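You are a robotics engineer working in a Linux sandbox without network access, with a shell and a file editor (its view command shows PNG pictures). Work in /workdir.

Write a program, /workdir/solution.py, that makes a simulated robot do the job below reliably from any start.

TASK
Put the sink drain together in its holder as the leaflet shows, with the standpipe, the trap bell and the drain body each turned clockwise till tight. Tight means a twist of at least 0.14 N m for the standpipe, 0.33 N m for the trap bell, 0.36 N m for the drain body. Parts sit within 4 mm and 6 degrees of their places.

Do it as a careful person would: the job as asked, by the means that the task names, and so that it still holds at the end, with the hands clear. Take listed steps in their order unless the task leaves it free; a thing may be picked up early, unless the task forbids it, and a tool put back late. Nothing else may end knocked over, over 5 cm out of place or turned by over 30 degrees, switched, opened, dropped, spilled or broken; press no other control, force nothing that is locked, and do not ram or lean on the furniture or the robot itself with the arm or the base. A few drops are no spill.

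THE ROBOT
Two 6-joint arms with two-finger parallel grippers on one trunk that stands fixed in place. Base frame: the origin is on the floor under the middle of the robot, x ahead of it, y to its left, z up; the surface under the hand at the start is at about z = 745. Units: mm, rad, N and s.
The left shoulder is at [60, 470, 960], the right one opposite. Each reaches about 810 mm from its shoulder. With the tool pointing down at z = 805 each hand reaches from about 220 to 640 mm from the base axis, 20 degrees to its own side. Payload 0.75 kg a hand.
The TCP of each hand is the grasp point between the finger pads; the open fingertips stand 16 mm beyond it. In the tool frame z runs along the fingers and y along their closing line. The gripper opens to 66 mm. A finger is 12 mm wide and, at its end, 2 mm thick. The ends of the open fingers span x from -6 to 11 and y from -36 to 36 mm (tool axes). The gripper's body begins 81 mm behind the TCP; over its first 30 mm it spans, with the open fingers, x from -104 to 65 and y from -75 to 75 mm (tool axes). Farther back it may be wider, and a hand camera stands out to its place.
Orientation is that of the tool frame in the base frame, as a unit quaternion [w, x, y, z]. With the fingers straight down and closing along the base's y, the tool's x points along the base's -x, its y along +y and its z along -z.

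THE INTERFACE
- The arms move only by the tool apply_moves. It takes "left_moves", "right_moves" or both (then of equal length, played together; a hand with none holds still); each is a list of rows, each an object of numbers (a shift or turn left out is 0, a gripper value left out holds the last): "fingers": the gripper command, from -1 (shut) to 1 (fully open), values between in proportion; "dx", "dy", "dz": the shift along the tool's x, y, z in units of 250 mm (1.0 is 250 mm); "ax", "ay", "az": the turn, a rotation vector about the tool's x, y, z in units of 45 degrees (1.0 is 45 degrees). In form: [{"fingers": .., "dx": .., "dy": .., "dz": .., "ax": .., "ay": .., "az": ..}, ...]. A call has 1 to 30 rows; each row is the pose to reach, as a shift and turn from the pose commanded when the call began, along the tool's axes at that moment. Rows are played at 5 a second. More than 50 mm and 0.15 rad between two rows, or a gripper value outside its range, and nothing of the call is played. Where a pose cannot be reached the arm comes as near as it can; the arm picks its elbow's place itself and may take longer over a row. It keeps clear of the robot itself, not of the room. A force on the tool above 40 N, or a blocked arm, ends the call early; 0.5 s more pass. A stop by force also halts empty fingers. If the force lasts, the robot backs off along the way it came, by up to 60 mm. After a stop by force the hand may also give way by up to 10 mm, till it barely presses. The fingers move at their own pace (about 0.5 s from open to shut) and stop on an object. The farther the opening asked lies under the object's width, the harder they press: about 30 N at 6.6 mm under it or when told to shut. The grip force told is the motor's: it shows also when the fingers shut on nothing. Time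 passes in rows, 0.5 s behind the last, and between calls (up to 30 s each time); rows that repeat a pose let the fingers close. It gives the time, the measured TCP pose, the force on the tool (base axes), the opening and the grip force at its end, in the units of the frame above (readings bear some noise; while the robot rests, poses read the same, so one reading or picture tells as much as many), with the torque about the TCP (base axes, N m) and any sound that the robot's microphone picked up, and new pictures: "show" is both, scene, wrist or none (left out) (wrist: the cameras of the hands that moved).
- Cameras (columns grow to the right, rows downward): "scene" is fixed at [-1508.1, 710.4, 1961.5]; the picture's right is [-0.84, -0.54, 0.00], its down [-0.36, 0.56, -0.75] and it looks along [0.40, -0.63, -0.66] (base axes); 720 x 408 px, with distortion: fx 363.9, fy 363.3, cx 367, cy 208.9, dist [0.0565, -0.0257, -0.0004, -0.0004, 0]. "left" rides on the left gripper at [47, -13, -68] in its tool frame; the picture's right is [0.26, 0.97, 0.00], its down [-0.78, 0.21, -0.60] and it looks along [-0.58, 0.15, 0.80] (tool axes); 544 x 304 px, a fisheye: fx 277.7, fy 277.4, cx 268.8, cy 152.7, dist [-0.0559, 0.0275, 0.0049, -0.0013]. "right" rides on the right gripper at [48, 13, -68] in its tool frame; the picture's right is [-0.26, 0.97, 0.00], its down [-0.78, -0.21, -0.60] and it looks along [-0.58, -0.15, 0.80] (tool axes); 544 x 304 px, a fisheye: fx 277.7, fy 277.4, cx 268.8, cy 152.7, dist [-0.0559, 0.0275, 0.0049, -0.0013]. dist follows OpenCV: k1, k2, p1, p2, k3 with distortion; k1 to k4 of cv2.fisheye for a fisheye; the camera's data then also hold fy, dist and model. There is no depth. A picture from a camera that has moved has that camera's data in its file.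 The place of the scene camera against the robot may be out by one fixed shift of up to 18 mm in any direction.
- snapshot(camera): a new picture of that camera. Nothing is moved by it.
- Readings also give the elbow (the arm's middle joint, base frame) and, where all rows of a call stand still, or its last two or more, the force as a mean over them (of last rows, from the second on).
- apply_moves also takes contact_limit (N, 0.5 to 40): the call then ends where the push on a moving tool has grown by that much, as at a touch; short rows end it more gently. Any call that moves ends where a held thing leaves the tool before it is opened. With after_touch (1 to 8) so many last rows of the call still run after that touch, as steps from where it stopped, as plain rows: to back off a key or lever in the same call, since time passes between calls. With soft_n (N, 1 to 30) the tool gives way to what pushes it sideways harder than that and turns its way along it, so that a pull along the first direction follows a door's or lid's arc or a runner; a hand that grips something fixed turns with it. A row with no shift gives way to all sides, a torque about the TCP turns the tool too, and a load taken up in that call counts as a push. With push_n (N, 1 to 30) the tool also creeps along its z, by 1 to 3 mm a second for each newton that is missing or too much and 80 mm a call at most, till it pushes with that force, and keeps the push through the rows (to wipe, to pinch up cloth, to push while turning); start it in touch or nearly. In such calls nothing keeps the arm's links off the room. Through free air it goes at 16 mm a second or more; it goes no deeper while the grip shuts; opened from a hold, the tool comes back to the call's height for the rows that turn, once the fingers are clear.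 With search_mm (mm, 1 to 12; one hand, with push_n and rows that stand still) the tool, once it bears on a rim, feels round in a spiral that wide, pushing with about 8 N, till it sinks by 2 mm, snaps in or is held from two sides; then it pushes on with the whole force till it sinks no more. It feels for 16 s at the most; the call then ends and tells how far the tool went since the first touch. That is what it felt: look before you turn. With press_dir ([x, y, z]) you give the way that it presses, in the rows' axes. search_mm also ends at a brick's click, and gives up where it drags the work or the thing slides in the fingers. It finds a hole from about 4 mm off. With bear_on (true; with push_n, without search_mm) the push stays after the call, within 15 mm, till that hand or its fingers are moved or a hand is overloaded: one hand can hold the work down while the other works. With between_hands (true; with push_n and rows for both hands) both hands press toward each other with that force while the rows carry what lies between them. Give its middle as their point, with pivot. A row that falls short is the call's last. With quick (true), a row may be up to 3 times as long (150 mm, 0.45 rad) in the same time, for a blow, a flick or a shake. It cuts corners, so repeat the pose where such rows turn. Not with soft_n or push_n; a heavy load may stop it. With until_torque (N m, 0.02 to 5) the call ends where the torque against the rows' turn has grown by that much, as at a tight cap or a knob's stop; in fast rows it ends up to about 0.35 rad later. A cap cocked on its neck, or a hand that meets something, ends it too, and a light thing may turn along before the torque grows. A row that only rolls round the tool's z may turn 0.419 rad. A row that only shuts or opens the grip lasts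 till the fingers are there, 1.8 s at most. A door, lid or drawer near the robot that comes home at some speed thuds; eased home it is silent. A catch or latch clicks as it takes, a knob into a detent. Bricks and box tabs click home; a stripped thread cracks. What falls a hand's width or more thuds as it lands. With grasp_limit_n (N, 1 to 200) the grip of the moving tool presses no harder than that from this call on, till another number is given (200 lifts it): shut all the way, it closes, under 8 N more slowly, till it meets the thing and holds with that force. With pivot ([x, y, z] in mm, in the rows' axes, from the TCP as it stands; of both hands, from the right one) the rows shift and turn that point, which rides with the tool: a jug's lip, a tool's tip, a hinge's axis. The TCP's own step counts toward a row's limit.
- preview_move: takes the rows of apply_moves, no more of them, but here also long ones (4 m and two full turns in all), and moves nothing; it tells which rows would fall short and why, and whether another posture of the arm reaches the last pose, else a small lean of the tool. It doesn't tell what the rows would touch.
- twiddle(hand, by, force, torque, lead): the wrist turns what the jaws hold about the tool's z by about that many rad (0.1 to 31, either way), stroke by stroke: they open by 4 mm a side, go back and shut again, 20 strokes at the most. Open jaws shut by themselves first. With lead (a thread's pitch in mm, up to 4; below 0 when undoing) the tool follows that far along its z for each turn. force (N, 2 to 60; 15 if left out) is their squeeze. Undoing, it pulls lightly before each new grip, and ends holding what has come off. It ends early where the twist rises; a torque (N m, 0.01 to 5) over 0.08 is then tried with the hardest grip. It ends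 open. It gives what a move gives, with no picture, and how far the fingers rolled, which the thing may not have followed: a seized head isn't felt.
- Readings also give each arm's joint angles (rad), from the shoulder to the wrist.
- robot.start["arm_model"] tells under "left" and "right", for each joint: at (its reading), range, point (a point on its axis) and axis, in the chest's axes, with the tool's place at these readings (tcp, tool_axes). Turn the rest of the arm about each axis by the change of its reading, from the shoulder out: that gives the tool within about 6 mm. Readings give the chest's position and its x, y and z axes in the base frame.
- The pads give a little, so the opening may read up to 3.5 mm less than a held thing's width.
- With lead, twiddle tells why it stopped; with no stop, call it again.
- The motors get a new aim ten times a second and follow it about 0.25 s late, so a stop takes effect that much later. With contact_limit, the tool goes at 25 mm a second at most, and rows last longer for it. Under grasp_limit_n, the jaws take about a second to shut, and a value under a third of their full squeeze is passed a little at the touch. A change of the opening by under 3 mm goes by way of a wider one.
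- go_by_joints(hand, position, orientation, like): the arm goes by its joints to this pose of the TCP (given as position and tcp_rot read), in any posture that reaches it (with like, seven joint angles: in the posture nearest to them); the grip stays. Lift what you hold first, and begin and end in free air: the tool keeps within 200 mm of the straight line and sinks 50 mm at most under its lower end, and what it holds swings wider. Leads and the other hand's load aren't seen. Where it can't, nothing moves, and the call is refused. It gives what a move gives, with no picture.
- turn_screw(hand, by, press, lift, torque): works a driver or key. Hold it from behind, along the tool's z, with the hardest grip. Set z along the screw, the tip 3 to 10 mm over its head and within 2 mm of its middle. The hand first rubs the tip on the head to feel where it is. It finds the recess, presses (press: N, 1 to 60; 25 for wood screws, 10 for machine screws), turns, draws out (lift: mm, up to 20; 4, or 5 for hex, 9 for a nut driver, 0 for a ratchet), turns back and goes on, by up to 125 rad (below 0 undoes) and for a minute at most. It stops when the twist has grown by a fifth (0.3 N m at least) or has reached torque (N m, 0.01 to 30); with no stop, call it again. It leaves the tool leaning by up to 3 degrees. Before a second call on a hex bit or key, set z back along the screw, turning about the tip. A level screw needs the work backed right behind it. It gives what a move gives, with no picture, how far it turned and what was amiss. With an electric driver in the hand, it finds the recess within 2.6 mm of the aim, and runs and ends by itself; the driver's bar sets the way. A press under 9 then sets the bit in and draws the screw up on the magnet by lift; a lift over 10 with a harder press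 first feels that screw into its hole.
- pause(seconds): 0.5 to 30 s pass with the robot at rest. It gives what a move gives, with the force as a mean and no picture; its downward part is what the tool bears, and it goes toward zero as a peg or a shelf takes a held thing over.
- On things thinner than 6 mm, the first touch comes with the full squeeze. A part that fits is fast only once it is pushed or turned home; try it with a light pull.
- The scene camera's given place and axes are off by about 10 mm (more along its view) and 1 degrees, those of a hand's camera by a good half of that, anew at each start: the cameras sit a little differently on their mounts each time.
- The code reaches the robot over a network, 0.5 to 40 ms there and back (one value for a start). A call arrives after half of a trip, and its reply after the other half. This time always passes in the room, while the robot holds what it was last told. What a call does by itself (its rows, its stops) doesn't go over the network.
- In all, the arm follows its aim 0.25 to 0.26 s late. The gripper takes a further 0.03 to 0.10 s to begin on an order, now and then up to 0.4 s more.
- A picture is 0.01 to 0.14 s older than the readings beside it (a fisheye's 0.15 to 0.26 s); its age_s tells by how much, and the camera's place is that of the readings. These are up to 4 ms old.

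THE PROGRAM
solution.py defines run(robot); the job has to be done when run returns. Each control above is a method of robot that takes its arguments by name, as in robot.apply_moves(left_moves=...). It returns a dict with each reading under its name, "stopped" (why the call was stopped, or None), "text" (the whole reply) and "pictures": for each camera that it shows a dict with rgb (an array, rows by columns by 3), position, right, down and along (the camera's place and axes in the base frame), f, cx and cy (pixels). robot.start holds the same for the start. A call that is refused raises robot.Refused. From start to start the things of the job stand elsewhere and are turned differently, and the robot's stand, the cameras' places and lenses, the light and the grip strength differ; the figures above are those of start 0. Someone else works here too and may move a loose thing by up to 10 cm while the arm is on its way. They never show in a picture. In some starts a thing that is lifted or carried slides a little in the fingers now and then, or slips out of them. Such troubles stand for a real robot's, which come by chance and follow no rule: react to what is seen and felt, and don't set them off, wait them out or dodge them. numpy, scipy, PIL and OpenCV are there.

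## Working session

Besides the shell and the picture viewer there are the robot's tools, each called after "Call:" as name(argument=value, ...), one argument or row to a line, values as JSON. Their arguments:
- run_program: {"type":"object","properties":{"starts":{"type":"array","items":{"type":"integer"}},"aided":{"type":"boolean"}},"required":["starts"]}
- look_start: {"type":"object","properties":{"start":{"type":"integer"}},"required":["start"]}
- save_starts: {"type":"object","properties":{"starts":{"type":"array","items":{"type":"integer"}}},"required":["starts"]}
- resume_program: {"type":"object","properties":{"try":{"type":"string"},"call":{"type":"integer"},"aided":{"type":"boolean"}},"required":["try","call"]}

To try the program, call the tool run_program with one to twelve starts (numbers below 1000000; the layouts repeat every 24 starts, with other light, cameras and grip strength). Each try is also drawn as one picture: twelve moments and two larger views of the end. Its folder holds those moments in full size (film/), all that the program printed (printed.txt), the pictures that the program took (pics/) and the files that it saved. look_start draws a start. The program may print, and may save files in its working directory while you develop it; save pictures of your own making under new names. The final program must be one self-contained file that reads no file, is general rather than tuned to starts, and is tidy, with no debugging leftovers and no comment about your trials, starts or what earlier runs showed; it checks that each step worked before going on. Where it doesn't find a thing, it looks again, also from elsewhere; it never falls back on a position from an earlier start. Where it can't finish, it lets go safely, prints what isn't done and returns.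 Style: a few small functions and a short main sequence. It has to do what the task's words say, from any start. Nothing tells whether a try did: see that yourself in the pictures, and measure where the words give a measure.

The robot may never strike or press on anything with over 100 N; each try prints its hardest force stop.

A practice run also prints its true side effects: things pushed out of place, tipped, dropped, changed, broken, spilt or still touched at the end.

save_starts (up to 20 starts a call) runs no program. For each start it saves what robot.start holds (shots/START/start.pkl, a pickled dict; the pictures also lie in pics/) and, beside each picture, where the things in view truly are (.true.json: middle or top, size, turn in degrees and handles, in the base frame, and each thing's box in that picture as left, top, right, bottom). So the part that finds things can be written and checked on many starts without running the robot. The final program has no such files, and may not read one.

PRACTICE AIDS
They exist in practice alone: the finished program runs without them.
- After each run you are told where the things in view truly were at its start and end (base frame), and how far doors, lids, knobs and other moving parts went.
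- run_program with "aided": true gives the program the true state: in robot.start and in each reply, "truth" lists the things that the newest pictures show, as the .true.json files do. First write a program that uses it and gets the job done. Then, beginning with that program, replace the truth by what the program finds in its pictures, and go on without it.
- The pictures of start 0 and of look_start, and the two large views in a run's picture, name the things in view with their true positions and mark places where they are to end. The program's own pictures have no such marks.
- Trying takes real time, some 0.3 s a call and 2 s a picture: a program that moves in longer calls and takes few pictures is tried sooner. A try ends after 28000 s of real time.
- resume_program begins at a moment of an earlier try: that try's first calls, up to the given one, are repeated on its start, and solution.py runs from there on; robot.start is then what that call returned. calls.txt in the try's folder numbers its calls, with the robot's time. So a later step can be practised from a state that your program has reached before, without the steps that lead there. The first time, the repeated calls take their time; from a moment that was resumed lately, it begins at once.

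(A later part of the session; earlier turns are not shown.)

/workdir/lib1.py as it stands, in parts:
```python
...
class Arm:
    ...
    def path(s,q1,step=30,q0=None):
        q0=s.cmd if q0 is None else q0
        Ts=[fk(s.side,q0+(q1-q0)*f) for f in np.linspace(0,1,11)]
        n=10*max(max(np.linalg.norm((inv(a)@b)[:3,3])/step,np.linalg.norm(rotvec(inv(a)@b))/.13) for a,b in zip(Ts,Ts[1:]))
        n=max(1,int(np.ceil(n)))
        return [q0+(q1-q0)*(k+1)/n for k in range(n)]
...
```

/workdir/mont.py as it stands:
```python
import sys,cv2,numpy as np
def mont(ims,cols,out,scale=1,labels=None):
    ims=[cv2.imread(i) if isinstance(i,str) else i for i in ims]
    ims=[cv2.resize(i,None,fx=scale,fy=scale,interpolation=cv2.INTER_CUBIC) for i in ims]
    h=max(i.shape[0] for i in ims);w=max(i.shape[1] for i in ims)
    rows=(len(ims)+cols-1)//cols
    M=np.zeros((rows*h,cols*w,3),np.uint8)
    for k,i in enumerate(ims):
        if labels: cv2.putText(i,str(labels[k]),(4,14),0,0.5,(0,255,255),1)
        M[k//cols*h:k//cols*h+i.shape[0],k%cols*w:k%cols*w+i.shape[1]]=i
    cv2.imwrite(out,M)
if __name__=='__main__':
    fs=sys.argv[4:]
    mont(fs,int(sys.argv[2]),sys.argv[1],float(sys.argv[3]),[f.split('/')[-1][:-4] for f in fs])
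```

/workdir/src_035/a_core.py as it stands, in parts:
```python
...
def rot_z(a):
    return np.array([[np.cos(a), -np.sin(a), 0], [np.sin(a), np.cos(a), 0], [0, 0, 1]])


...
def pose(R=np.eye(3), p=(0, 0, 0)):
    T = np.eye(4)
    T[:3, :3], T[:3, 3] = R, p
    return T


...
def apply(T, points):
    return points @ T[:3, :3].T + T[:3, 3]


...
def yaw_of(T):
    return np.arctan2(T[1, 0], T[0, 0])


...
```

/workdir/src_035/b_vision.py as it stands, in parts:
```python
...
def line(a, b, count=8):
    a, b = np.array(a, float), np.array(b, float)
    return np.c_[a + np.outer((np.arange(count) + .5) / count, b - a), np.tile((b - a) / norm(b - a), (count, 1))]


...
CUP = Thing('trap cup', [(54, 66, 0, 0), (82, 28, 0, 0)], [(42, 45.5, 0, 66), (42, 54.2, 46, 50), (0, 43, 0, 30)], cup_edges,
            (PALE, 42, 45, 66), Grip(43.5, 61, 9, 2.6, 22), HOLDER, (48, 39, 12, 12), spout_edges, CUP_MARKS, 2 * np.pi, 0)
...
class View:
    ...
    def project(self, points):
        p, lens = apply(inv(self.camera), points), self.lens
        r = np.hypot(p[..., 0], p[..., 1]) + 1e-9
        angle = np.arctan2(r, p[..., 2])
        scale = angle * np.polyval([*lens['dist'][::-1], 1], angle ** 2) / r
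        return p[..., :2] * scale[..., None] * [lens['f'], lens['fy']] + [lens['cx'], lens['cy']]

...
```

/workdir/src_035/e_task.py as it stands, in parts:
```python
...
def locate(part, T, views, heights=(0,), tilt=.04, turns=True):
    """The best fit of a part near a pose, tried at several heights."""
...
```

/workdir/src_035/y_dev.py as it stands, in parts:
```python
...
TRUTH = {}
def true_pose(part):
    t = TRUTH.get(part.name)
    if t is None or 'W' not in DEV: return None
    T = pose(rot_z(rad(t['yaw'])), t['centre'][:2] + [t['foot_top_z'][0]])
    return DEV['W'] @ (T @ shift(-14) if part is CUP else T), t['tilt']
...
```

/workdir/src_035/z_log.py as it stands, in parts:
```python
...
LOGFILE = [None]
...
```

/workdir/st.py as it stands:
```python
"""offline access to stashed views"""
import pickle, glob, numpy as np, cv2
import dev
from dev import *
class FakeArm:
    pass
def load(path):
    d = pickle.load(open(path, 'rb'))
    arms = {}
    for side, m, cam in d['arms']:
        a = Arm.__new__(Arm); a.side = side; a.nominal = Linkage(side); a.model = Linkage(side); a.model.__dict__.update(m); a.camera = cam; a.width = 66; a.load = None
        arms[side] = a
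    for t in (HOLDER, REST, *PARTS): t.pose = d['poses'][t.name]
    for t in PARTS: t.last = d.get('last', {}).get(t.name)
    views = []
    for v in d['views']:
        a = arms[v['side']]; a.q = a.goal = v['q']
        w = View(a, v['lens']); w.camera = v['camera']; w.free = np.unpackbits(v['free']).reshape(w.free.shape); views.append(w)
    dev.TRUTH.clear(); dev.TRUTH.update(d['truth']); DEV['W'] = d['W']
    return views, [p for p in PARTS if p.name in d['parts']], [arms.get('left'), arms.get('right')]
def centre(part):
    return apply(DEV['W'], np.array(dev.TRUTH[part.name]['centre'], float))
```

```bash
cd /workdir; sed -n '/STEP 0/,/STEP 1/p' runs/035_start50/log.txt | grep -v anchor | cut -c1-220 | head -90
```

```text
STEP 0 install trap cup cpu 14.18
PLAN trap cup left True 67.76 [493.9   32.93 757.  ] [ 155.   -109.07]
  near trap cup [ 25.87 246.06  -0.73] tilt 0.08 (0.93 128) 0.91 128 ERR [-2.   1.7 -0.7] yaw 92.6 truetilt 0 #62
  near trap cup [ 25.77 245.86  -0.22] tilt 0.26 (0.86 236) 0.86 108 ERR [-2.1  1.6 -0.2] yaw 94.1 truetilt 0 #66
  at [ 0.82 -0.36 -0.29  0.12  0.05  0.01]
  shut 3.90 21.80 [ 1.   -0.32 -0.75  0.06  0.03  0.01] -0.00
  held trap cup [ 1.34 -1.4  50.06] tilt 1.02 (0.63 224) 3.90 [ 0.89  0.43  0.18 -0.44 -1.   -6.75] ERR [ 0.4 -0.4  1.1] yaw 87.4 truetilt 1 #78
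  held trap cup [ 0.87  0.89 38.91] tilt 0.16 (0.69 221) 3.90 [ 0.   -0.05 -0.08 -0.09 -0.01  4.5 ] ERR [0.9 0.2 0.9] yaw 91.6 truetilt 0 #81
  mouth [ 0.75  0.21  0.07 -0.04 -0.01 -0.13]
  pressed [ 3.41 -4.78 12.91] (0.30 -1.20 11.20)
  pressed [ 3.55 -5.51 11.94] (10.30 -12.50 -0.60)
  pressed [ 3.37 -4.4  12.74] (14.90 -16.00 1.00)
  held trap cup [-3.53  1.63 48.04] tilt 1.66 (0.38 214) 4.10 [-0.11 -3.51  5.25 -1.66  0.22 -1.5 ] ERR [-0.6 -3.4 15. ] yaw 88.8 truetilt 10 #89
  held trap cup [ 0.96  0.91 34.  ] tilt 1.27 (0.41 227) 4.10 [-0.35  2.05 -4.18  1.53 -0.1   2.25] ERR [ 4.9 -3.2  7. ] yaw 92.0 truetilt 10 #93
  mouth [ 0.79  0.56  0.31  0.2  -0.04 -0.32]
  pressed [ 2.5  -4.94 11.73] (2.50 -4.00 11.20)
  pressed [ 2.27 -6.22  8.91] (8.20 -12.00 -2.70)
  pressed [ 1.39 -5.02  8.98] (13.50 -14.60 -0.20)
  held trap cup [ 0.84  0.17 39.43] tilt 1.06 (0.41 228) 3.80 [-0.98  1.59 -4.11  1.04  0.42 -3.75] ERR [ 4.8 -2.9  7.4] yaw 86.3 truetilt 11 #102
  held trap cup [ 4.3  -1.31 34.32] tilt 2.86 (0.37 223) 3.80 [ 1.56  3.5  -6.5   2.38 -1.52 12.01] ERR [ 7.2 -5.4  5.3] yaw 102.1 truetilt 11 #105
  mouth [ 0.21 -0.07 -1.4  -0.06  0.01  0.09]
  pressed [ 3.68 -5.27 12.78] (-0.40 0.70 10.90)
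  pressed [ 3.93 -6.18 11.71] (10.40 -10.80 0.90)
  pressed [ 3.56 -5.52 12.26] (11.00 -12.30 -0.10)
  held trap cup [ 1.65 -0.38 39.24] tilt 1.19 (0.45 228) 4.00 [-0.53  1.58 -4.03  1.17 -0.02  0.75] ERR [ 4.6 -2.4  6.2] yaw 90.9 truetilt 10 #114
  held trap cup [-1.15  5.26 37.34] tilt 3.42 (0.40 230) 4.00 [-4.57 -1.46  0.08 -0.04  3.26  1.5 ] ERR [ 1.8  1.2 11.3] yaw 91.5 truetilt 10 #117
  mouth [ 0.14  0.16  1.02  0.07 -0.03 -0.06]
  pressed [ 2.33 -3.99 12.75] (-3.70 3.70 9.40)
  pressed [ 1.91 -5.08 10.41] (12.90 -15.60 0.40)
  pressed [ 1.04 -4.1  10.45] (12.50 -14.60 0.40)
  inspect trap cup [ 0.8  -3.03 24.33] tilt 1.54 (0.45 275) ERR [-2.1  2.3 21.3] yaw 79.0 truetilt 18 #133
TROUBLE the trap cup is not seen in the holder 133
  search drain body 0.90 0.80 603 [ 573.15 -102.84  745.  ] 0.00
  survey drain body [  79.26 -135.77   -0.  ] tilt 0.00  ERR [-0.2 -0.3 -0. ] yaw 0.0 truetilt 0 #154
  search trap bell 0.85 0.81 292 [374.56 164.3  745.  ] 0.00
  survey trap bell [-119.34  131.37   -0.  ] tilt 0.00  ERR [-0.8 -1.9 -0. ] yaw -0.9 truetilt 0 #154
  search strainer basket 0.85 0.96 147 [ 414.97 -322.67  745.  ] 0.00
  survey strainer basket [ -78.93 -355.6     0.  ] tilt 0.00  ERR [ 0.7 -1.   0. ] yaw 0.1 truetilt 0 #154
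  search standpipe 0.60 0.75 81 [408.03 362.23 745.  ] 0.00
  survey standpipe [-85.87 329.3   -0.  ] tilt 0.00  ERR [-2.  -1.3 -0. ] yaw 0.0 truetilt 0 #154
  search gasket 0.90 0.84 371 [ 409.57 -166.04  757.  ] 0.00
  survey gasket [ -84.33 -198.97   12.  ] tilt 0.00  ERR [ 0.4 -1.5  0. ] yaw 0.1 truetilt 0 #154
  search splash guard 0.95 0.88 438 [329.27  -2.13 745.  ] 0.00
  survey splash guard [-164.63  -35.06   -0.  ] tilt 0.00  ERR [ 0.  -1.1 -0. ] yaw 0.0 truetilt 0 #154
  search trap cup 0.85 0.74 778 [491.01  35.98 770.49] 18.25
  survey trap cup [-2.88  3.06 25.49] tilt 18.25  ERR [-5.8  8.4 22.5] yaw 0.4 truetilt 18 #154
  inspect trap cup [-2.41  3.35 25.79] tilt 18.31 (0.84 319) ERR [-5.3  8.6 22.8] yaw 0.4 truetilt 18 #159
  seated? trap cup [-3.3  -2.48 13.79] 18.31 True
PLAN trap cup right True 58.37 [493.9   32.93 757.  ] [145.    90.66]
  near trap cup [-1.85  3.71 25.49] tilt 17.88 (0.88 113) 0.87 114 ERR [-4.8  9.  22.5] yaw 0.2 truetilt 18 #162
  near trap cup [-2.08  3.65 25.51] tilt 17.91 (0.90 212) 0.96 99 ERR [-5.   8.9 22.5] yaw 0.3 truetilt 18 #166
  at [-0.23  0.41 -1.27  0.02  0.02  0.13]
  shut 2.60 22.60 [-0.63  0.29 -1.93  0.14  0.05  0.04] -0.01
  held trap cup [ 3.97  2.05 54.87] tilt 1.25 (0.70 178) 2.60 [-0.28 -1.18 -1.3  -0.79  0.56  4.5 ] ERR [-0.5  1.1  1.9] yaw 6.3 truetilt 1 #181
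  held trap cup [-0.3   1.65 40.55] tilt 0.26 (0.72 179) 2.60 [-0.18 -0.16  0.08 -0.06  0.2  -0.75] ERR [-0.8  0.7 -0.5] yaw 5.2 truetilt 0 #185
  mouth [ 0.67 -0.48 -0.5  -0.27 -0.08 -0.37]
  pressed [-1.55  3.08  8.89] (-2.70 -3.90 10.90)
  pressed [-1.91  4.58  6.2 ] (11.60 11.50 -1.00)
  pressed [-2.31  4.1   4.17] (13.40 14.00 -0.70)
  held trap cup [ 0.57 -5.33 39.73] tilt 3.91 (0.67 177) 2.70 [ 4.72  2.04 -0.69  1.48 -3.46 -4.5 ] ERR [ 0.4 -2.3  4.7] yaw 0.7 truetilt 5 #195
  held trap cup [-0.15  0.49 42.16] tilt 0.76 (0.73 170) 2.70 [ 0.25 -1.01  0.42 -0.41 -0.92 -0.75] ERR [-1.4 -0.5  1.2] yaw 0.1 truetilt 1 #200
  mouth [ 0.07  1.22  0.25  0.22  0.11 -0.09]
  pressed [-4.24  3.   10.83] (-4.00 -6.30 14.00)
cut short right stopped in row 4 (right hand): the force on the tool passed its limit at 40 N (the readings are from after the stop); the commanded pose is now the measured one () [ 0.76  0.91  1.01  0.7   0.94 -1.49] [ 
  pressed [-6.09  3.44  9.02] (-1.70 -2.40 2.50)
  held trap cup [ 4.41  1.38 57.45] tilt 1.85 (0.78 164) 3.00 [ 1.78  0.84  0.59  0.78 -1.63  4.5 ] ERR [0.4 0.5 2.4] yaw 4.1 truetilt 2 #209
  held trap cup [ 4.54  4.01 55.85] tilt 1.49 (0.64 163) 3.00 [ 0.24 -0.49 -0.19 -0.36 -0.03 -2.25] ERR [-0.7  1.2  1.9] yaw 2.2 truetilt 1 #221
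  mouth [-4.45  2.86 14.36  0.74  1.27 -0.45]
  pressed [ 3.14  4.04 19.12] (-14.20 -13.10 3.30)
  held trap cup [ 5.35  6.16 60.06] tilt 3.03 (0.66 170) 2.60 [-1.63  0.24  0.09  0.08  1.26 -3.  ] ERR [-0.5  2.3  4.1] yaw -0.4 truetilt 3 #234
  held trap cup [ 4.67  4.27 55.02] tilt 1.61 (0.71 169) 2.60 [ 0.1  -0.27 -0.24 -0.24 -0.07  1.5 ] ERR [-0.1  1.4  2. ] yaw 0.3 truetilt 1 #246
  mouth [-2.46  2.78  9.81  0.5   0.8  -0.51]
  pressed [ 4.37  3.99 19.33] (-2.70 -3.60 7.00)
  inspect trap cup [-1.05  5.28 19.11] tilt 3.74 (0.47 268) ERR [ 1.1  0.3 10.1] yaw -31.0 truetilt 13 #266
TROUBLE the trap cup is not seen in the holder 266
  search drain body 0.87 0.78 589 [ 573.06 -103.06  745.  ] 0.00
  survey drain body [  79.16 -135.98   -0.  ] tilt 0.00  ERR [-0.3 -0.5 -0. ] yaw 0.0 truetilt 0 #287
  search trap bell 0.78 0.73 304 [374.28 164.52 745.  ] 0.00
  survey trap bell [-119.62  131.6    -0.  ] tilt 0.00  ERR [-1.1 -1.6 -0. ] yaw -1.9 truetilt 0 #287
  search strainer basket 0.86 0.97 148 [ 414.17 -322.8   745.  ] 0.00
  survey strainer basket [ -79.72 -355.72   -0.  ] tilt 0.00  ERR [-0.1 -1.2 -0. ] yaw 0.1 truetilt 0 #287
  search standpipe 0.67 0.86 80 [408.21 362.27 745.  ] 0.00
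  survey standpipe [-85.69 329.34  -0.  ] tilt 0.00  ERR [-1.9 -1.3 -0. ] yaw 0.0 truetilt 0 #287
  search gasket 0.91 0.84 387 [ 409.15 -166.01  757.  ] 0.00
  survey gasket [ -84.75 -198.93   12.  ] tilt 0.00  ERR [-0.  -1.5  0. ] yaw 0.1 truetilt 0 #287
  search splash guard 0.94 0.87 442 [329.17  -2.08 745.  ] 0.00
  survey splash guard [-164.73  -35.01   -0.  ] tilt 0.00  ERR [-0.1 -1.1 -0. ] yaw 0.0 truetilt 0 #287
  search trap cup 0.85 0.75 743 [493.82  30.07 766.76] 13.21
  survey trap cup [-0.08 -2.86 21.76] tilt 13.21  ERR [ 2.1 -7.9 12.8] yaw 0.8 truetilt 13 #287
  inspect trap cup [ 0.44 -2.8  22.33] tilt 13.61 (0.86 295) ERR [ 2.6 -7.8 13.3] yaw 0.8 truetilt 13 #292
```

```bash
cd /workdir; sed -n '/STEP 0/,/STEP 1/p' runs/035_start50/log.txt | grep -v -E "anchor|search|survey" | cut -c1-200 | tail -22; echo; grep -E "survey trap cup" runs/035_start*/log.txt | cut -c1-150; echo; sed -n '/STEP 0/,/STEP 1/p' runs/035_start56/log.txt | grep -v -E "anchor|search|survey" | cut -c1-200; ls runs/035_start50 | head -50
```

```text
TROUBLE the trap cup is not seen in the holder 266
  inspect trap cup [ 0.44 -2.8  22.33] tilt 13.61 (0.86 295) ERR [ 2.6 -7.8 13.3] yaw 0.8 truetilt 13 #292
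  seated? trap cup [ 2.79  0.49 10.33] 13.61 True
PLAN trap cup left True 71.80 [493.9   32.93 757.  ] [155.   -23.49]
  near trap cup [ 0.93 -2.31 21.46] tilt 13.11 (0.93 126) 0.93 126 ERR [ 3.1 -7.3 12.5] yaw 0.8 truetilt 13 #295
  near trap cup [ 0.62 -1.9  21.97] tilt 12.84 (0.85 233) 0.91 109 ERR [ 2.8 -6.9 13. ] yaw 0.8 truetilt 13 #298
  at [-0.8   0.24  0.15 -0.06 -0.22  0.12]
  shut 4.00 22.30 [-0.36 -0.55  0.27  0.07 -0.12 -0.39] 0.12
  held trap cup [-0.97 -0.46 49.73] tilt 0.94 (0.77 220) 3.90 [ 1.15  0.31 -0.53 -0.48 -0.75 -2.25] ERR [-0.5 -0.5  0.7] yaw -0.2 truetilt 1 #308
  held trap cup [-1.21  1.36 37.09] tilt 0.31 (0.80 224) 3.90 [ 0.13 -0.06 -0.23 -0.18 -0.13  0.75] ERR [-0.2  0.3  0.1] yaw 0.8 truetilt 0 #315
  mouth [ 0.74 -0.94  1.01 -0.14 -0.07 -0.19]
  pressed [-1.39 -5.41 11.88] (-5.60 3.00 12.60)
  pressed [-5.19 -5.04  5.3 ] (4.30 -9.30 0.90)
  pressed [-4.52 -7.99  7.83] (5.00 -10.90 0.50)
  held trap cup [-1.57  2.79 41.32] tilt 2.80 (0.76 224) 3.90 [-2.31 -0.11  1.13 -0.28  2.45 -1.5 ] ERR [-0.1  1.8  3.3] yaw -0.0 truetilt 3 #328
  held trap cup [-0.48 -0.1  40.93] tilt 0.20 (0.81 216) 3.90 [-0.1  -0.3  -0.28 -0.29  0.03  0.  ] ERR [ 0.5 -0.1  0.9] yaw -0.0 truetilt 0 #332
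  mouth [-0.13  0.39 -0.23 -0.1  -0.06  0.22]
  pressed [ 0.14 -0.87  0.31] (-2.20 2.70 6.10)
  inspect trap cup [-0.94 -0.88 11.77] tilt 0.95 (0.90 269) ERR [-0.9  0.1 -0.2] yaw 1.5 truetilt 0 #344
  seated? trap cup [ 0.89 -0.92 -0.23] 0.95 False
CHECKPOINT 1_install 344
STEP 1 install standpipe cpu 47.57

runs/035_start48/log.txt:  survey trap cup [ -7.69 263.28  -0.  ] tilt 0.00  ERR [-0.9 -0.2 -0. ] yaw 1.1 truetilt 0 #60
runs/035_start49/log.txt:  survey trap cup [ 46.28 252.92  -0.  ] tilt 0.00  ERR [-2.8 -1.7 -0. ] yaw 2.2 truetilt 0 #60
runs/035_start50/log.txt:  survey trap cup [ 25.78 243.46  -0.  ] tilt 0.00  ERR [-2.1 -0.8 -0. ] yaw 85.1 truetilt 0 #60
runs/035_start50/log.txt:  survey trap cup [-2.88  3.06 25.49] tilt 18.25  ERR [-5.8  8.4 22.5] yaw 0.4 truetilt 18 #154
runs/035_start50/log.txt:  survey trap cup [-0.08 -2.86 21.76] tilt 13.21  ERR [ 2.1 -7.9 12.8] yaw 0.8 truetilt 13 #287
runs/035_start51/log.txt:  survey trap cup NONE (570.00 255.00 778.00)
runs/035_start51/log.txt:  survey trap cup [ 23.43 278.8   -0.  ] tilt 0.00  ERR [-0.9  0.1 -0. ] yaw 2.6 truetilt 0 #74
runs/035_start51/log.txt:  survey trap cup [ 16.33 278.68   0.35] tilt 1.59  ERR [-1.   0.   0.4] yaw 2.6 truetilt 0 #109
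runs/035_start52/log.txt:  survey trap cup [ 82.6  239.39  -0.  ] tilt 0.00  ERR [-1.2 -0.4 -0. ] yaw 1.6 truetilt 0 #60
runs/035_start53/log.txt:  survey trap cup [ 11.8  204.41  -0.  ] tilt 0.00  ERR [-0.2 -1.5 -0. ] yaw 2.1 truetilt 0 #60
runs/035_start54/log.txt:  survey trap cup [ 93.85 256.34  -0.  ] tilt 0.00  ERR [ 0.5  0.6 -0. ] yaw 3.7 truetilt 0 #62
runs/035_start55/log.txt:  survey trap cup [-20.66 184.46  -0.  ] tilt 0.00  ERR [-0.4  0.6 -0. ] yaw 1.7 truetilt 0 #60
runs/035_start56/log.txt:  survey trap cup [-14.23 213.1   -0.  ] tilt 0.00  ERR [-0.6 -1.  -0. ] yaw 90.3 truetilt 0 #60
runs/035_start56/log.txt:  survey trap cup [-3.34  2.77 23.67] tilt 16.64  ERR [-7.2  6.7 19.7] yaw 0.9 truetilt 16 #162
runs/035_start57/log.txt:  survey trap cup [ 71.67 243.24  -0.  ] tilt 0.00  ERR [-0.5  0.1 -0. ] yaw 2.9 truetilt 0 #60
runs/035_start58/log.txt:  survey trap cup [ 78.75 264.95  -0.  ] tilt 0.00  ERR [-1.   1.5 -0. ] yaw 3.7 truetilt 0 #68
runs/035_start59/log.txt:  survey trap cup [ 39.81 184.88  -0.  ] tilt 0.00  ERR [-2.2 -0.9 -0. ] yaw 2.3 truetilt 0 #60

STEP 0 install trap cup cpu 13.62
PLAN trap cup left True 65.22 [493.59 -63.66 757.  ] [150.   -89.29]
  near trap cup [-14.05 213.94  -0.61] tilt 0.19 (0.95 136) 0.97 137 ERR [-0.4 -0.1 -0.6] yaw 87.3 truetilt 0 #62
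  near trap cup [-14.92 213.85   0.02] tilt 0.37 (0.88 239) 1.00 103 ERR [-1.2 -0.2  0. ] yaw 91.8 truetilt 0 #66
  at [ 0.75 -0.04  0.77  0.1   0.09  0.5 ]
  shut 4.20 24.10 [0.54 0.12 0.83 0.04 0.04 0.34] 0.06
  held trap cup [-0.39 -1.72 43.13] tilt 3.38 (0.61 213) 4.00 [ 3.32  0.83 -2.45  0.16 -3.65  2.25] ERR [ 0.6 -2.2  3.1] yaw 90.6 truetilt 4 #78
  held trap cup [-1.13 -1.7  39.3 ] tilt 1.88 (0.65 214) 3.50 [ 0.49 -1.55 -1.53 -1.03 -1.32  3.75] ERR [-0.1 -1.4  2.3] yaw 90.6 truetilt 2 #81
  mouth [-0.17  0.5   0.    0.17  0.12 -0.09]
  pressed [ 1.62 -6.88 15.9 ] (-1.40 0.30 10.40)
  pressed [ 1.97 -4.73 15.56] (12.10 -15.60 8.10)
  pressed [ 2.6  -5.39 15.41] (9.50 -10.70 4.00)
  held trap cup [-2.26  3.56 39.07] tilt 1.84 (0.40 207) 3.20 [-1.55 -0.97  4.54 -0.2   1.18 -4.5 ] ERR [ 0.7 -4.7 16.1] yaw 84.3 truetilt 15 #88
  held trap cup [-1.06 -0.04 31.04] tilt 0.38 (0.37 205) 3.20 [ 0.38 -0.4  -6.38  0.47 -0.02  3.  ] ERR [ 0.9 -7.3  5. ] yaw 91.9 truetilt 14 #92
  mouth [-0.73  0.08 -0.83 -0.05  0.07  0.07]
  pressed [ 1.92 -3.26 15.23] (0.30 -0.60 13.10)
  pressed [ 1.87 -4.56 15.22] (10.00 -10.70 0.10)
  pressed [ 1.98 -4.02 15.54] (14.30 -19.60 2.90)
  held trap cup [-1.36  3.6  45.11] tilt 1.86 (0.40 205) 3.30 [ -2.19  -0.82   4.62  -0.27   1.45 -11.25] ERR [ 0.6 -4.7 16.1] yaw 77.7 truetilt 15 #105
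  held trap cup [-0.9  -0.02 32.68] tilt 0.82 (0.36 207) 3.30 [-1.03 -0.69 -7.55  0.02  1.09  0.75] ERR [ 1.1 -6.3  3.7] yaw 89.9 truetilt 14 #109
  mouth [ 1.08 -0.45  0.98 -0.12 -0.29  0.05]
  pressed [ 2.67 -5.56 15.22] (8.10 -11.70 12.70)
  pressed [ 2.48 -5.38 15.57] (15.30 -18.80 1.10)
  pressed [ 2.42 -5.86 15.52] (-0.90 1.70 -1.00)
  held trap cup [ 0.25  0.57 32.89] tilt 0.22 (0.38 216) 3.40 [-0.41 -0.42 -7.9  -0.4   0.02  0.75] ERR [ 1.2 -6.7  2.9] yaw 89.7 truetilt 15 #120
  held trap cup [-0.09  0.13 32.49] tilt 0.90 (0.38 214) 3.40 [-1.39 -0.87 -7.92 -0.36  0.98 -0.  ] ERR [ 0.9 -6.1  3.5] yaw 88.8 truetilt 15 #124
  mouth [-0.19  0.25 -0.27 -0.08 -0.17  0.38]
  pressed [ 2.12 -4.68 15.52] (3.00 -3.50 10.00)
  pressed [ 1.99 -5.17 15.7 ] (5.60 -7.10 0.10)
  pressed [ 2.66 -5.31 15.67] (6.90 -7.50 -1.00)
  inspect trap cup [ 5.45 -2.74 17.62] tilt 4.67 (0.41 283) ERR [ 1.6  1.2 13.6] yaw 88.2 truetilt 16 #141
TROUBLE the trap cup is not seen in the holder 141
  inspect trap cup [-2.24  2.83 23.71] tilt 16.12 (0.85 341) ERR [-6.1  6.8 19.7] yaw 0.0 truetilt 16 #167
  seated? trap cup [-2.81 -2.25 11.71] 16.12 True
PLAN trap cup right True 66.42 [493.59 -63.66 757.  ] [155.    98.01]
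  near trap cup [-1.76  2.32 22.91] tilt 15.95 (0.93 129) 0.94 130 ERR [-5.6  6.3 18.9] yaw 1.5 truetilt 16 #170
  near trap cup [-1.86  2.17 22.99] tilt 15.91 (0.95 225) 0.92 96 ERR [-5.7  6.1 19. ] yaw 1.5 truetilt 16 #173
  at [-0.17 -0.43  1.14  0.08 -0.06 -0.18]
  shut 2.60 24.50 [-0.1  -0.05  0.98  0.   -0.05 -0.1 ] 0.04
  held trap cup [-0.42  1.56 59.  ] tilt 2.37 (0.79 192) 2.60 [-1.15 -1.01  1.01 -1.06  1.95  2.25] ERR [-0.7  1.6  4. ] yaw 3.2 truetilt 2 #185
  held trap cup [ 1.41 -0.12 39.21] tilt 0.24 (0.79 187) 2.60 [ 0.35 -0.13  0.02 -0.04 -0.23  0.75] ERR [-0.3 -0.1  0.2] yaw 3.8 truetilt 0 #188
  mouth [ 0.76 -0.25 -1.72 -0.19 -0.13 -0.23]
  pressed [-0.33  0.02  2.85] (0.40 -0.30 9.30)
  pressed [-0.09  0.22  1.28] (13.00 8.90 -2.40)
  inspect trap cup [-1.07 -0.48 11.52] tilt 0.79 (0.95 282) ERR [-0.1 -0.5 -0.5] yaw -0.0 truetilt 0 #204
  seated? trap cup [ 0.49 -1.07 -0.48] 0.79 False
CHECKPOINT 1_install 204
STEP 1 install standpipe cpu 295.79
calls.txt
ck_0_install_60.pkl
ck_1_install_344.pkl
ck_2_tighten_382.pkl
ck_3_install_524.pkl
ck_4_tighten_555.pkl
ck_5_install_597.pkl
ck_6_install_632.pkl
ck_7_tighten_665.pkl
ck_8_install_704.pkl
ck_9_install_739.pkl
d001_near_l.jpg
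d002_near_l.jpg
d003_held_l.jpg
d004_held_r.jpg
d005_held_l.jpg
d006_held_r.jpg
d007_held_l.jpg
d008_held_r.jpg
d009_held_l.jpg
d010_held_r.jpg
d011_held_l.jpg
d012_held_r.jpg
d013_held_l.jpg
d014_held_r.jpg
d015_held_l.jpg
d016_held_r.jpg
d017_held_l.jpg
d018_held_r.jpg
d020_inspect_l.jpg
d021_inspect_r.jpg
d024_inspect_l.jpg
d025_inspect_r.jpg
d026_near_r.jpg
d027_near_r.jpg
d028_held_r.jpg
d029_held_l.jpg
d030_held_r.jpg
d031_held_l.jpg
d032_held_r.jpg
d033_held_l.jpg
d034_held_r.jpg
d035_held_l.jpg
d036_held_r.jpg
d037_held_l.jpg
d038_held_r.jpg
d039_held_l.jpg
d040_held_r.jpg
d041_held_l.jpg
d042_held_r.jpg
```

```bash
cd /workdir; R=runs/035_start50; python3 mont.py v/a.png 2 0.8 $R/d001_near_l.jpg $R/d002_near_l.jpg $R/d030_held_r.jpg $R/d031_held_l.jpg runs/035_start56/d005_held_l.jpg runs/035_start56/d006_held_r.jpg
```

```text
(no output)
```

View /workdir/v/a.png

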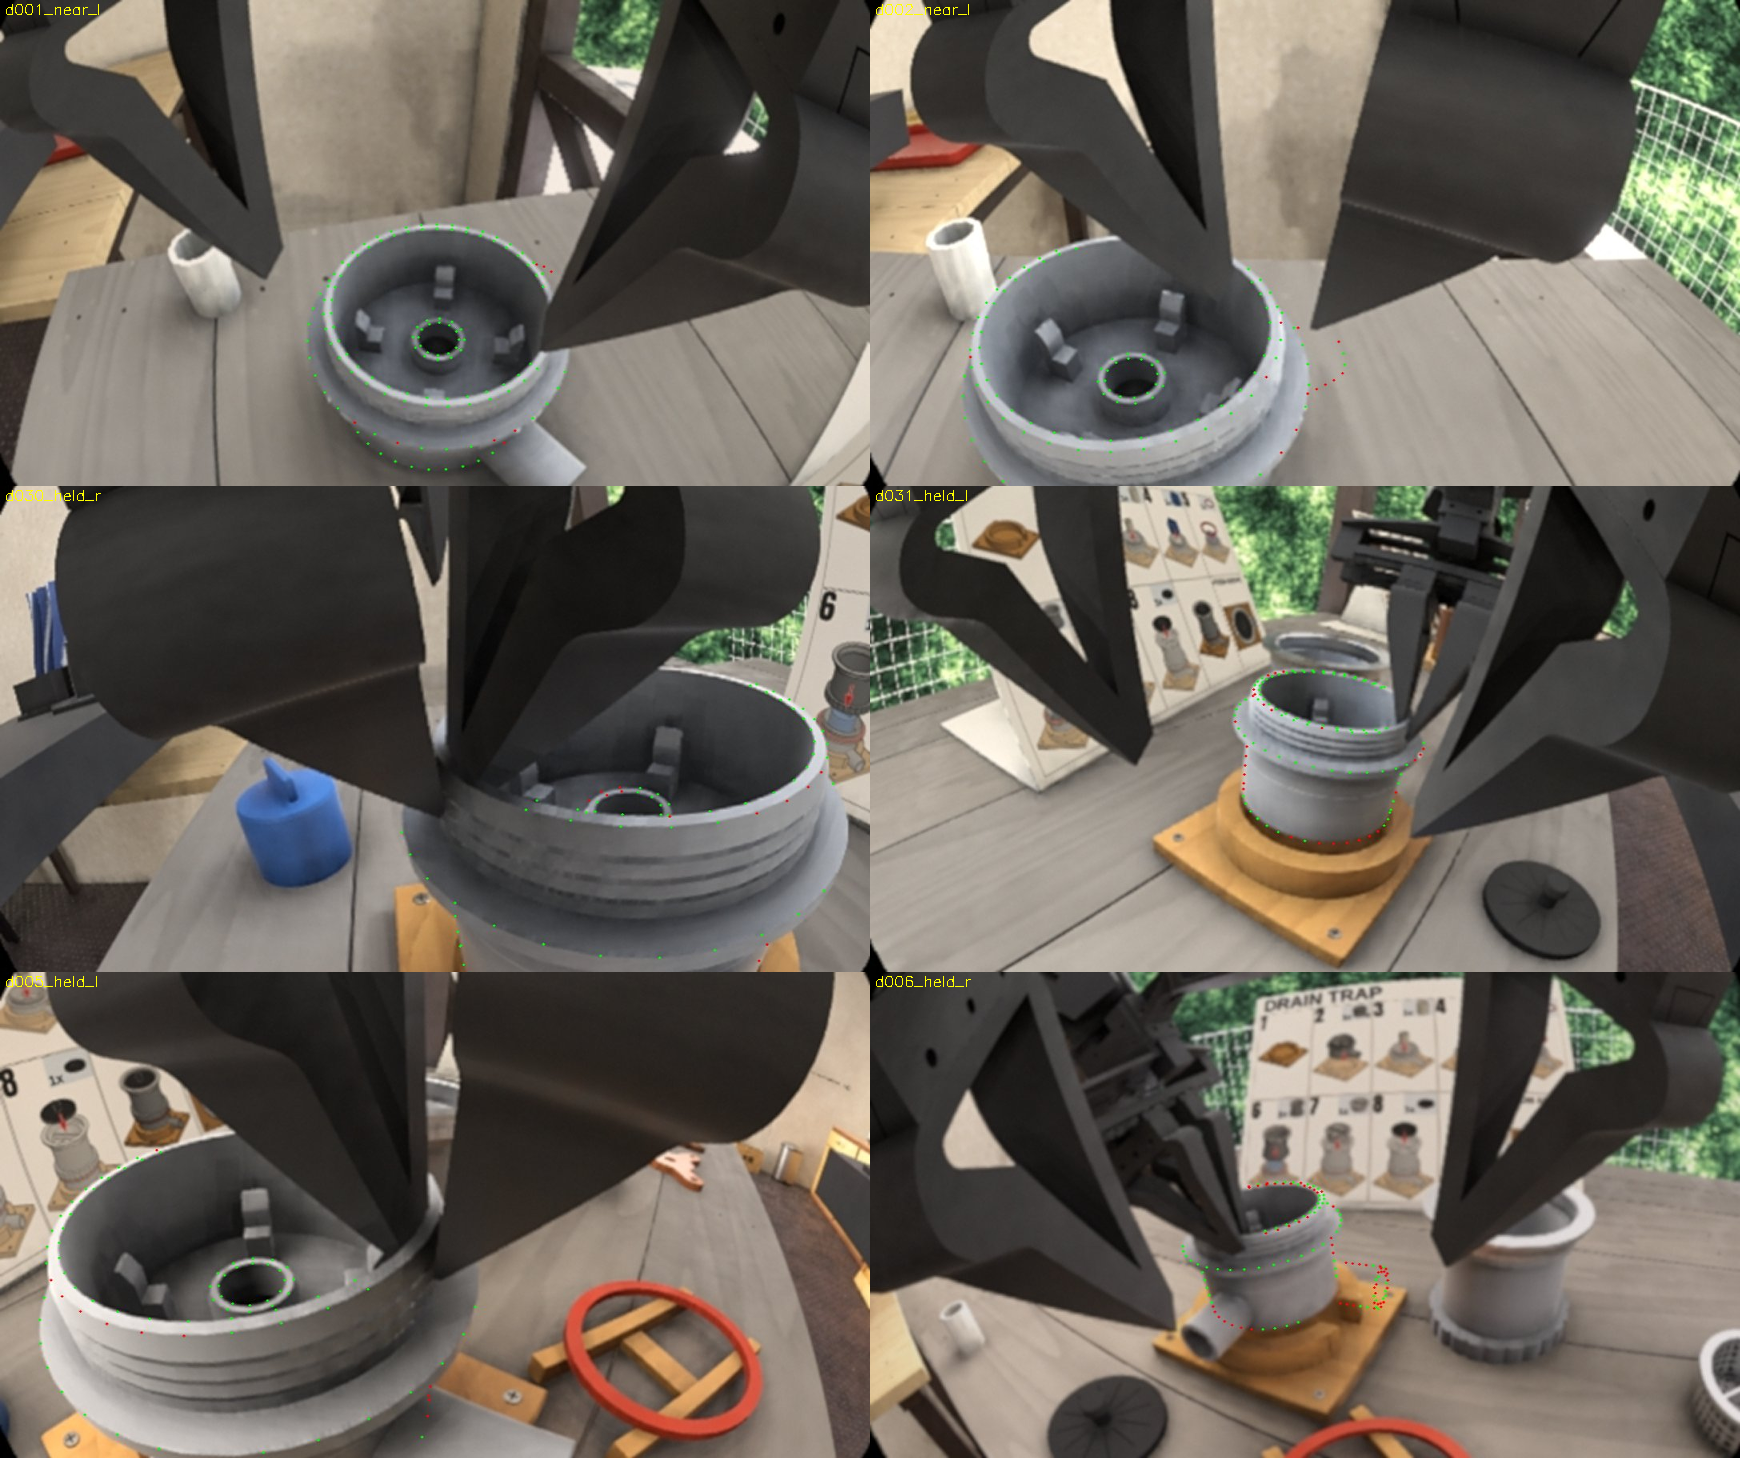

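```bash
cd /workdir; cat > /tmp/c.py <<'E'
import sys; sys.path.insert(0,'/workdir')
from st import *
LOGFILE[0]=open('/dev/null','w')
def post(r0,r1,r2,w,z1,z2,z0=30):
    L=[]
    for a in rad([45,135,225,315]):
        R=rot_z(a)
        for p,q in [((r1,-w,z2),(r1,w,z2)),((r2,-w,z2),(r2,w,z2)),((r1,-w,z1),(r1,w,z1)),((r0,-w,z1),(r0,w,z1)),((r0,-w,z0),(r0,w,z0))]+[x for y in (-w,w) for x in (((r1,y,z2),(r2,y,z2)),((r1,y,z1),(r1,y,z2)),((r0,y,z1),(r1,y,z1)),((r0,y,z0),(r0,y,z1)))]:
            L.append((R@p,R@q))
    return L
out=[]
for s in (48,52,57):
    f=sorted(glob.glob(f'/workdir/runs/035_start{s}/s*_inspect_cup.pkl'))[-1]
    views,parts,arms=load(f)
    found=locate(CUP,CUP.pose,views,turns=False); T=pose(rot_z(yaw_of(true_pose(CUP)[0])),found.pose[:3,3])
    print(s,found.quality,T[:3,3],dev.TRUTH['trap cup']['yaw'])
    for v in views:
        c=v.project(apply(T,np.array([0,0,45.]))).astype(int); S=6;H=62
        I=cv2.resize(v.lens['rgb'][c[1]-H:c[1]+H,c[0]-H:c[0]+H,::-1],None,fx=S,fy=S,interpolation=cv2.INTER_CUBIC)
        I=np.clip(I*1.4,0,255).astype(np.uint8)
        for p,q in post(24,29.5,35,4,40,48):
            a,b=((v.project(apply(T,np.array([p,q])))-c+H+.5)*S-.5)
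            cv2.line(I,tuple(np.round(a*16).astype(int)),tuple(np.round(b*16).astype(int)),(0,255,0),1,cv2.LINE_AA,4)
        out.append(cv2.rotate(I,cv2.ROTATE_180))
cv2.imwrite('/workdir/v/a.png',np.vstack([np.hstack(out[0:2]),np.hstack(out[2:4])]))
E
python3 /tmp/c.py
```

```text
48 0.9425466821680432 [439.83 -12.35 756.69] -90.0
52 0.9275273050171625 [441.46 -13.99 756.49] -91.0
57 0.9323634092541907 [490.1   39.7  756.58] -90.0
```

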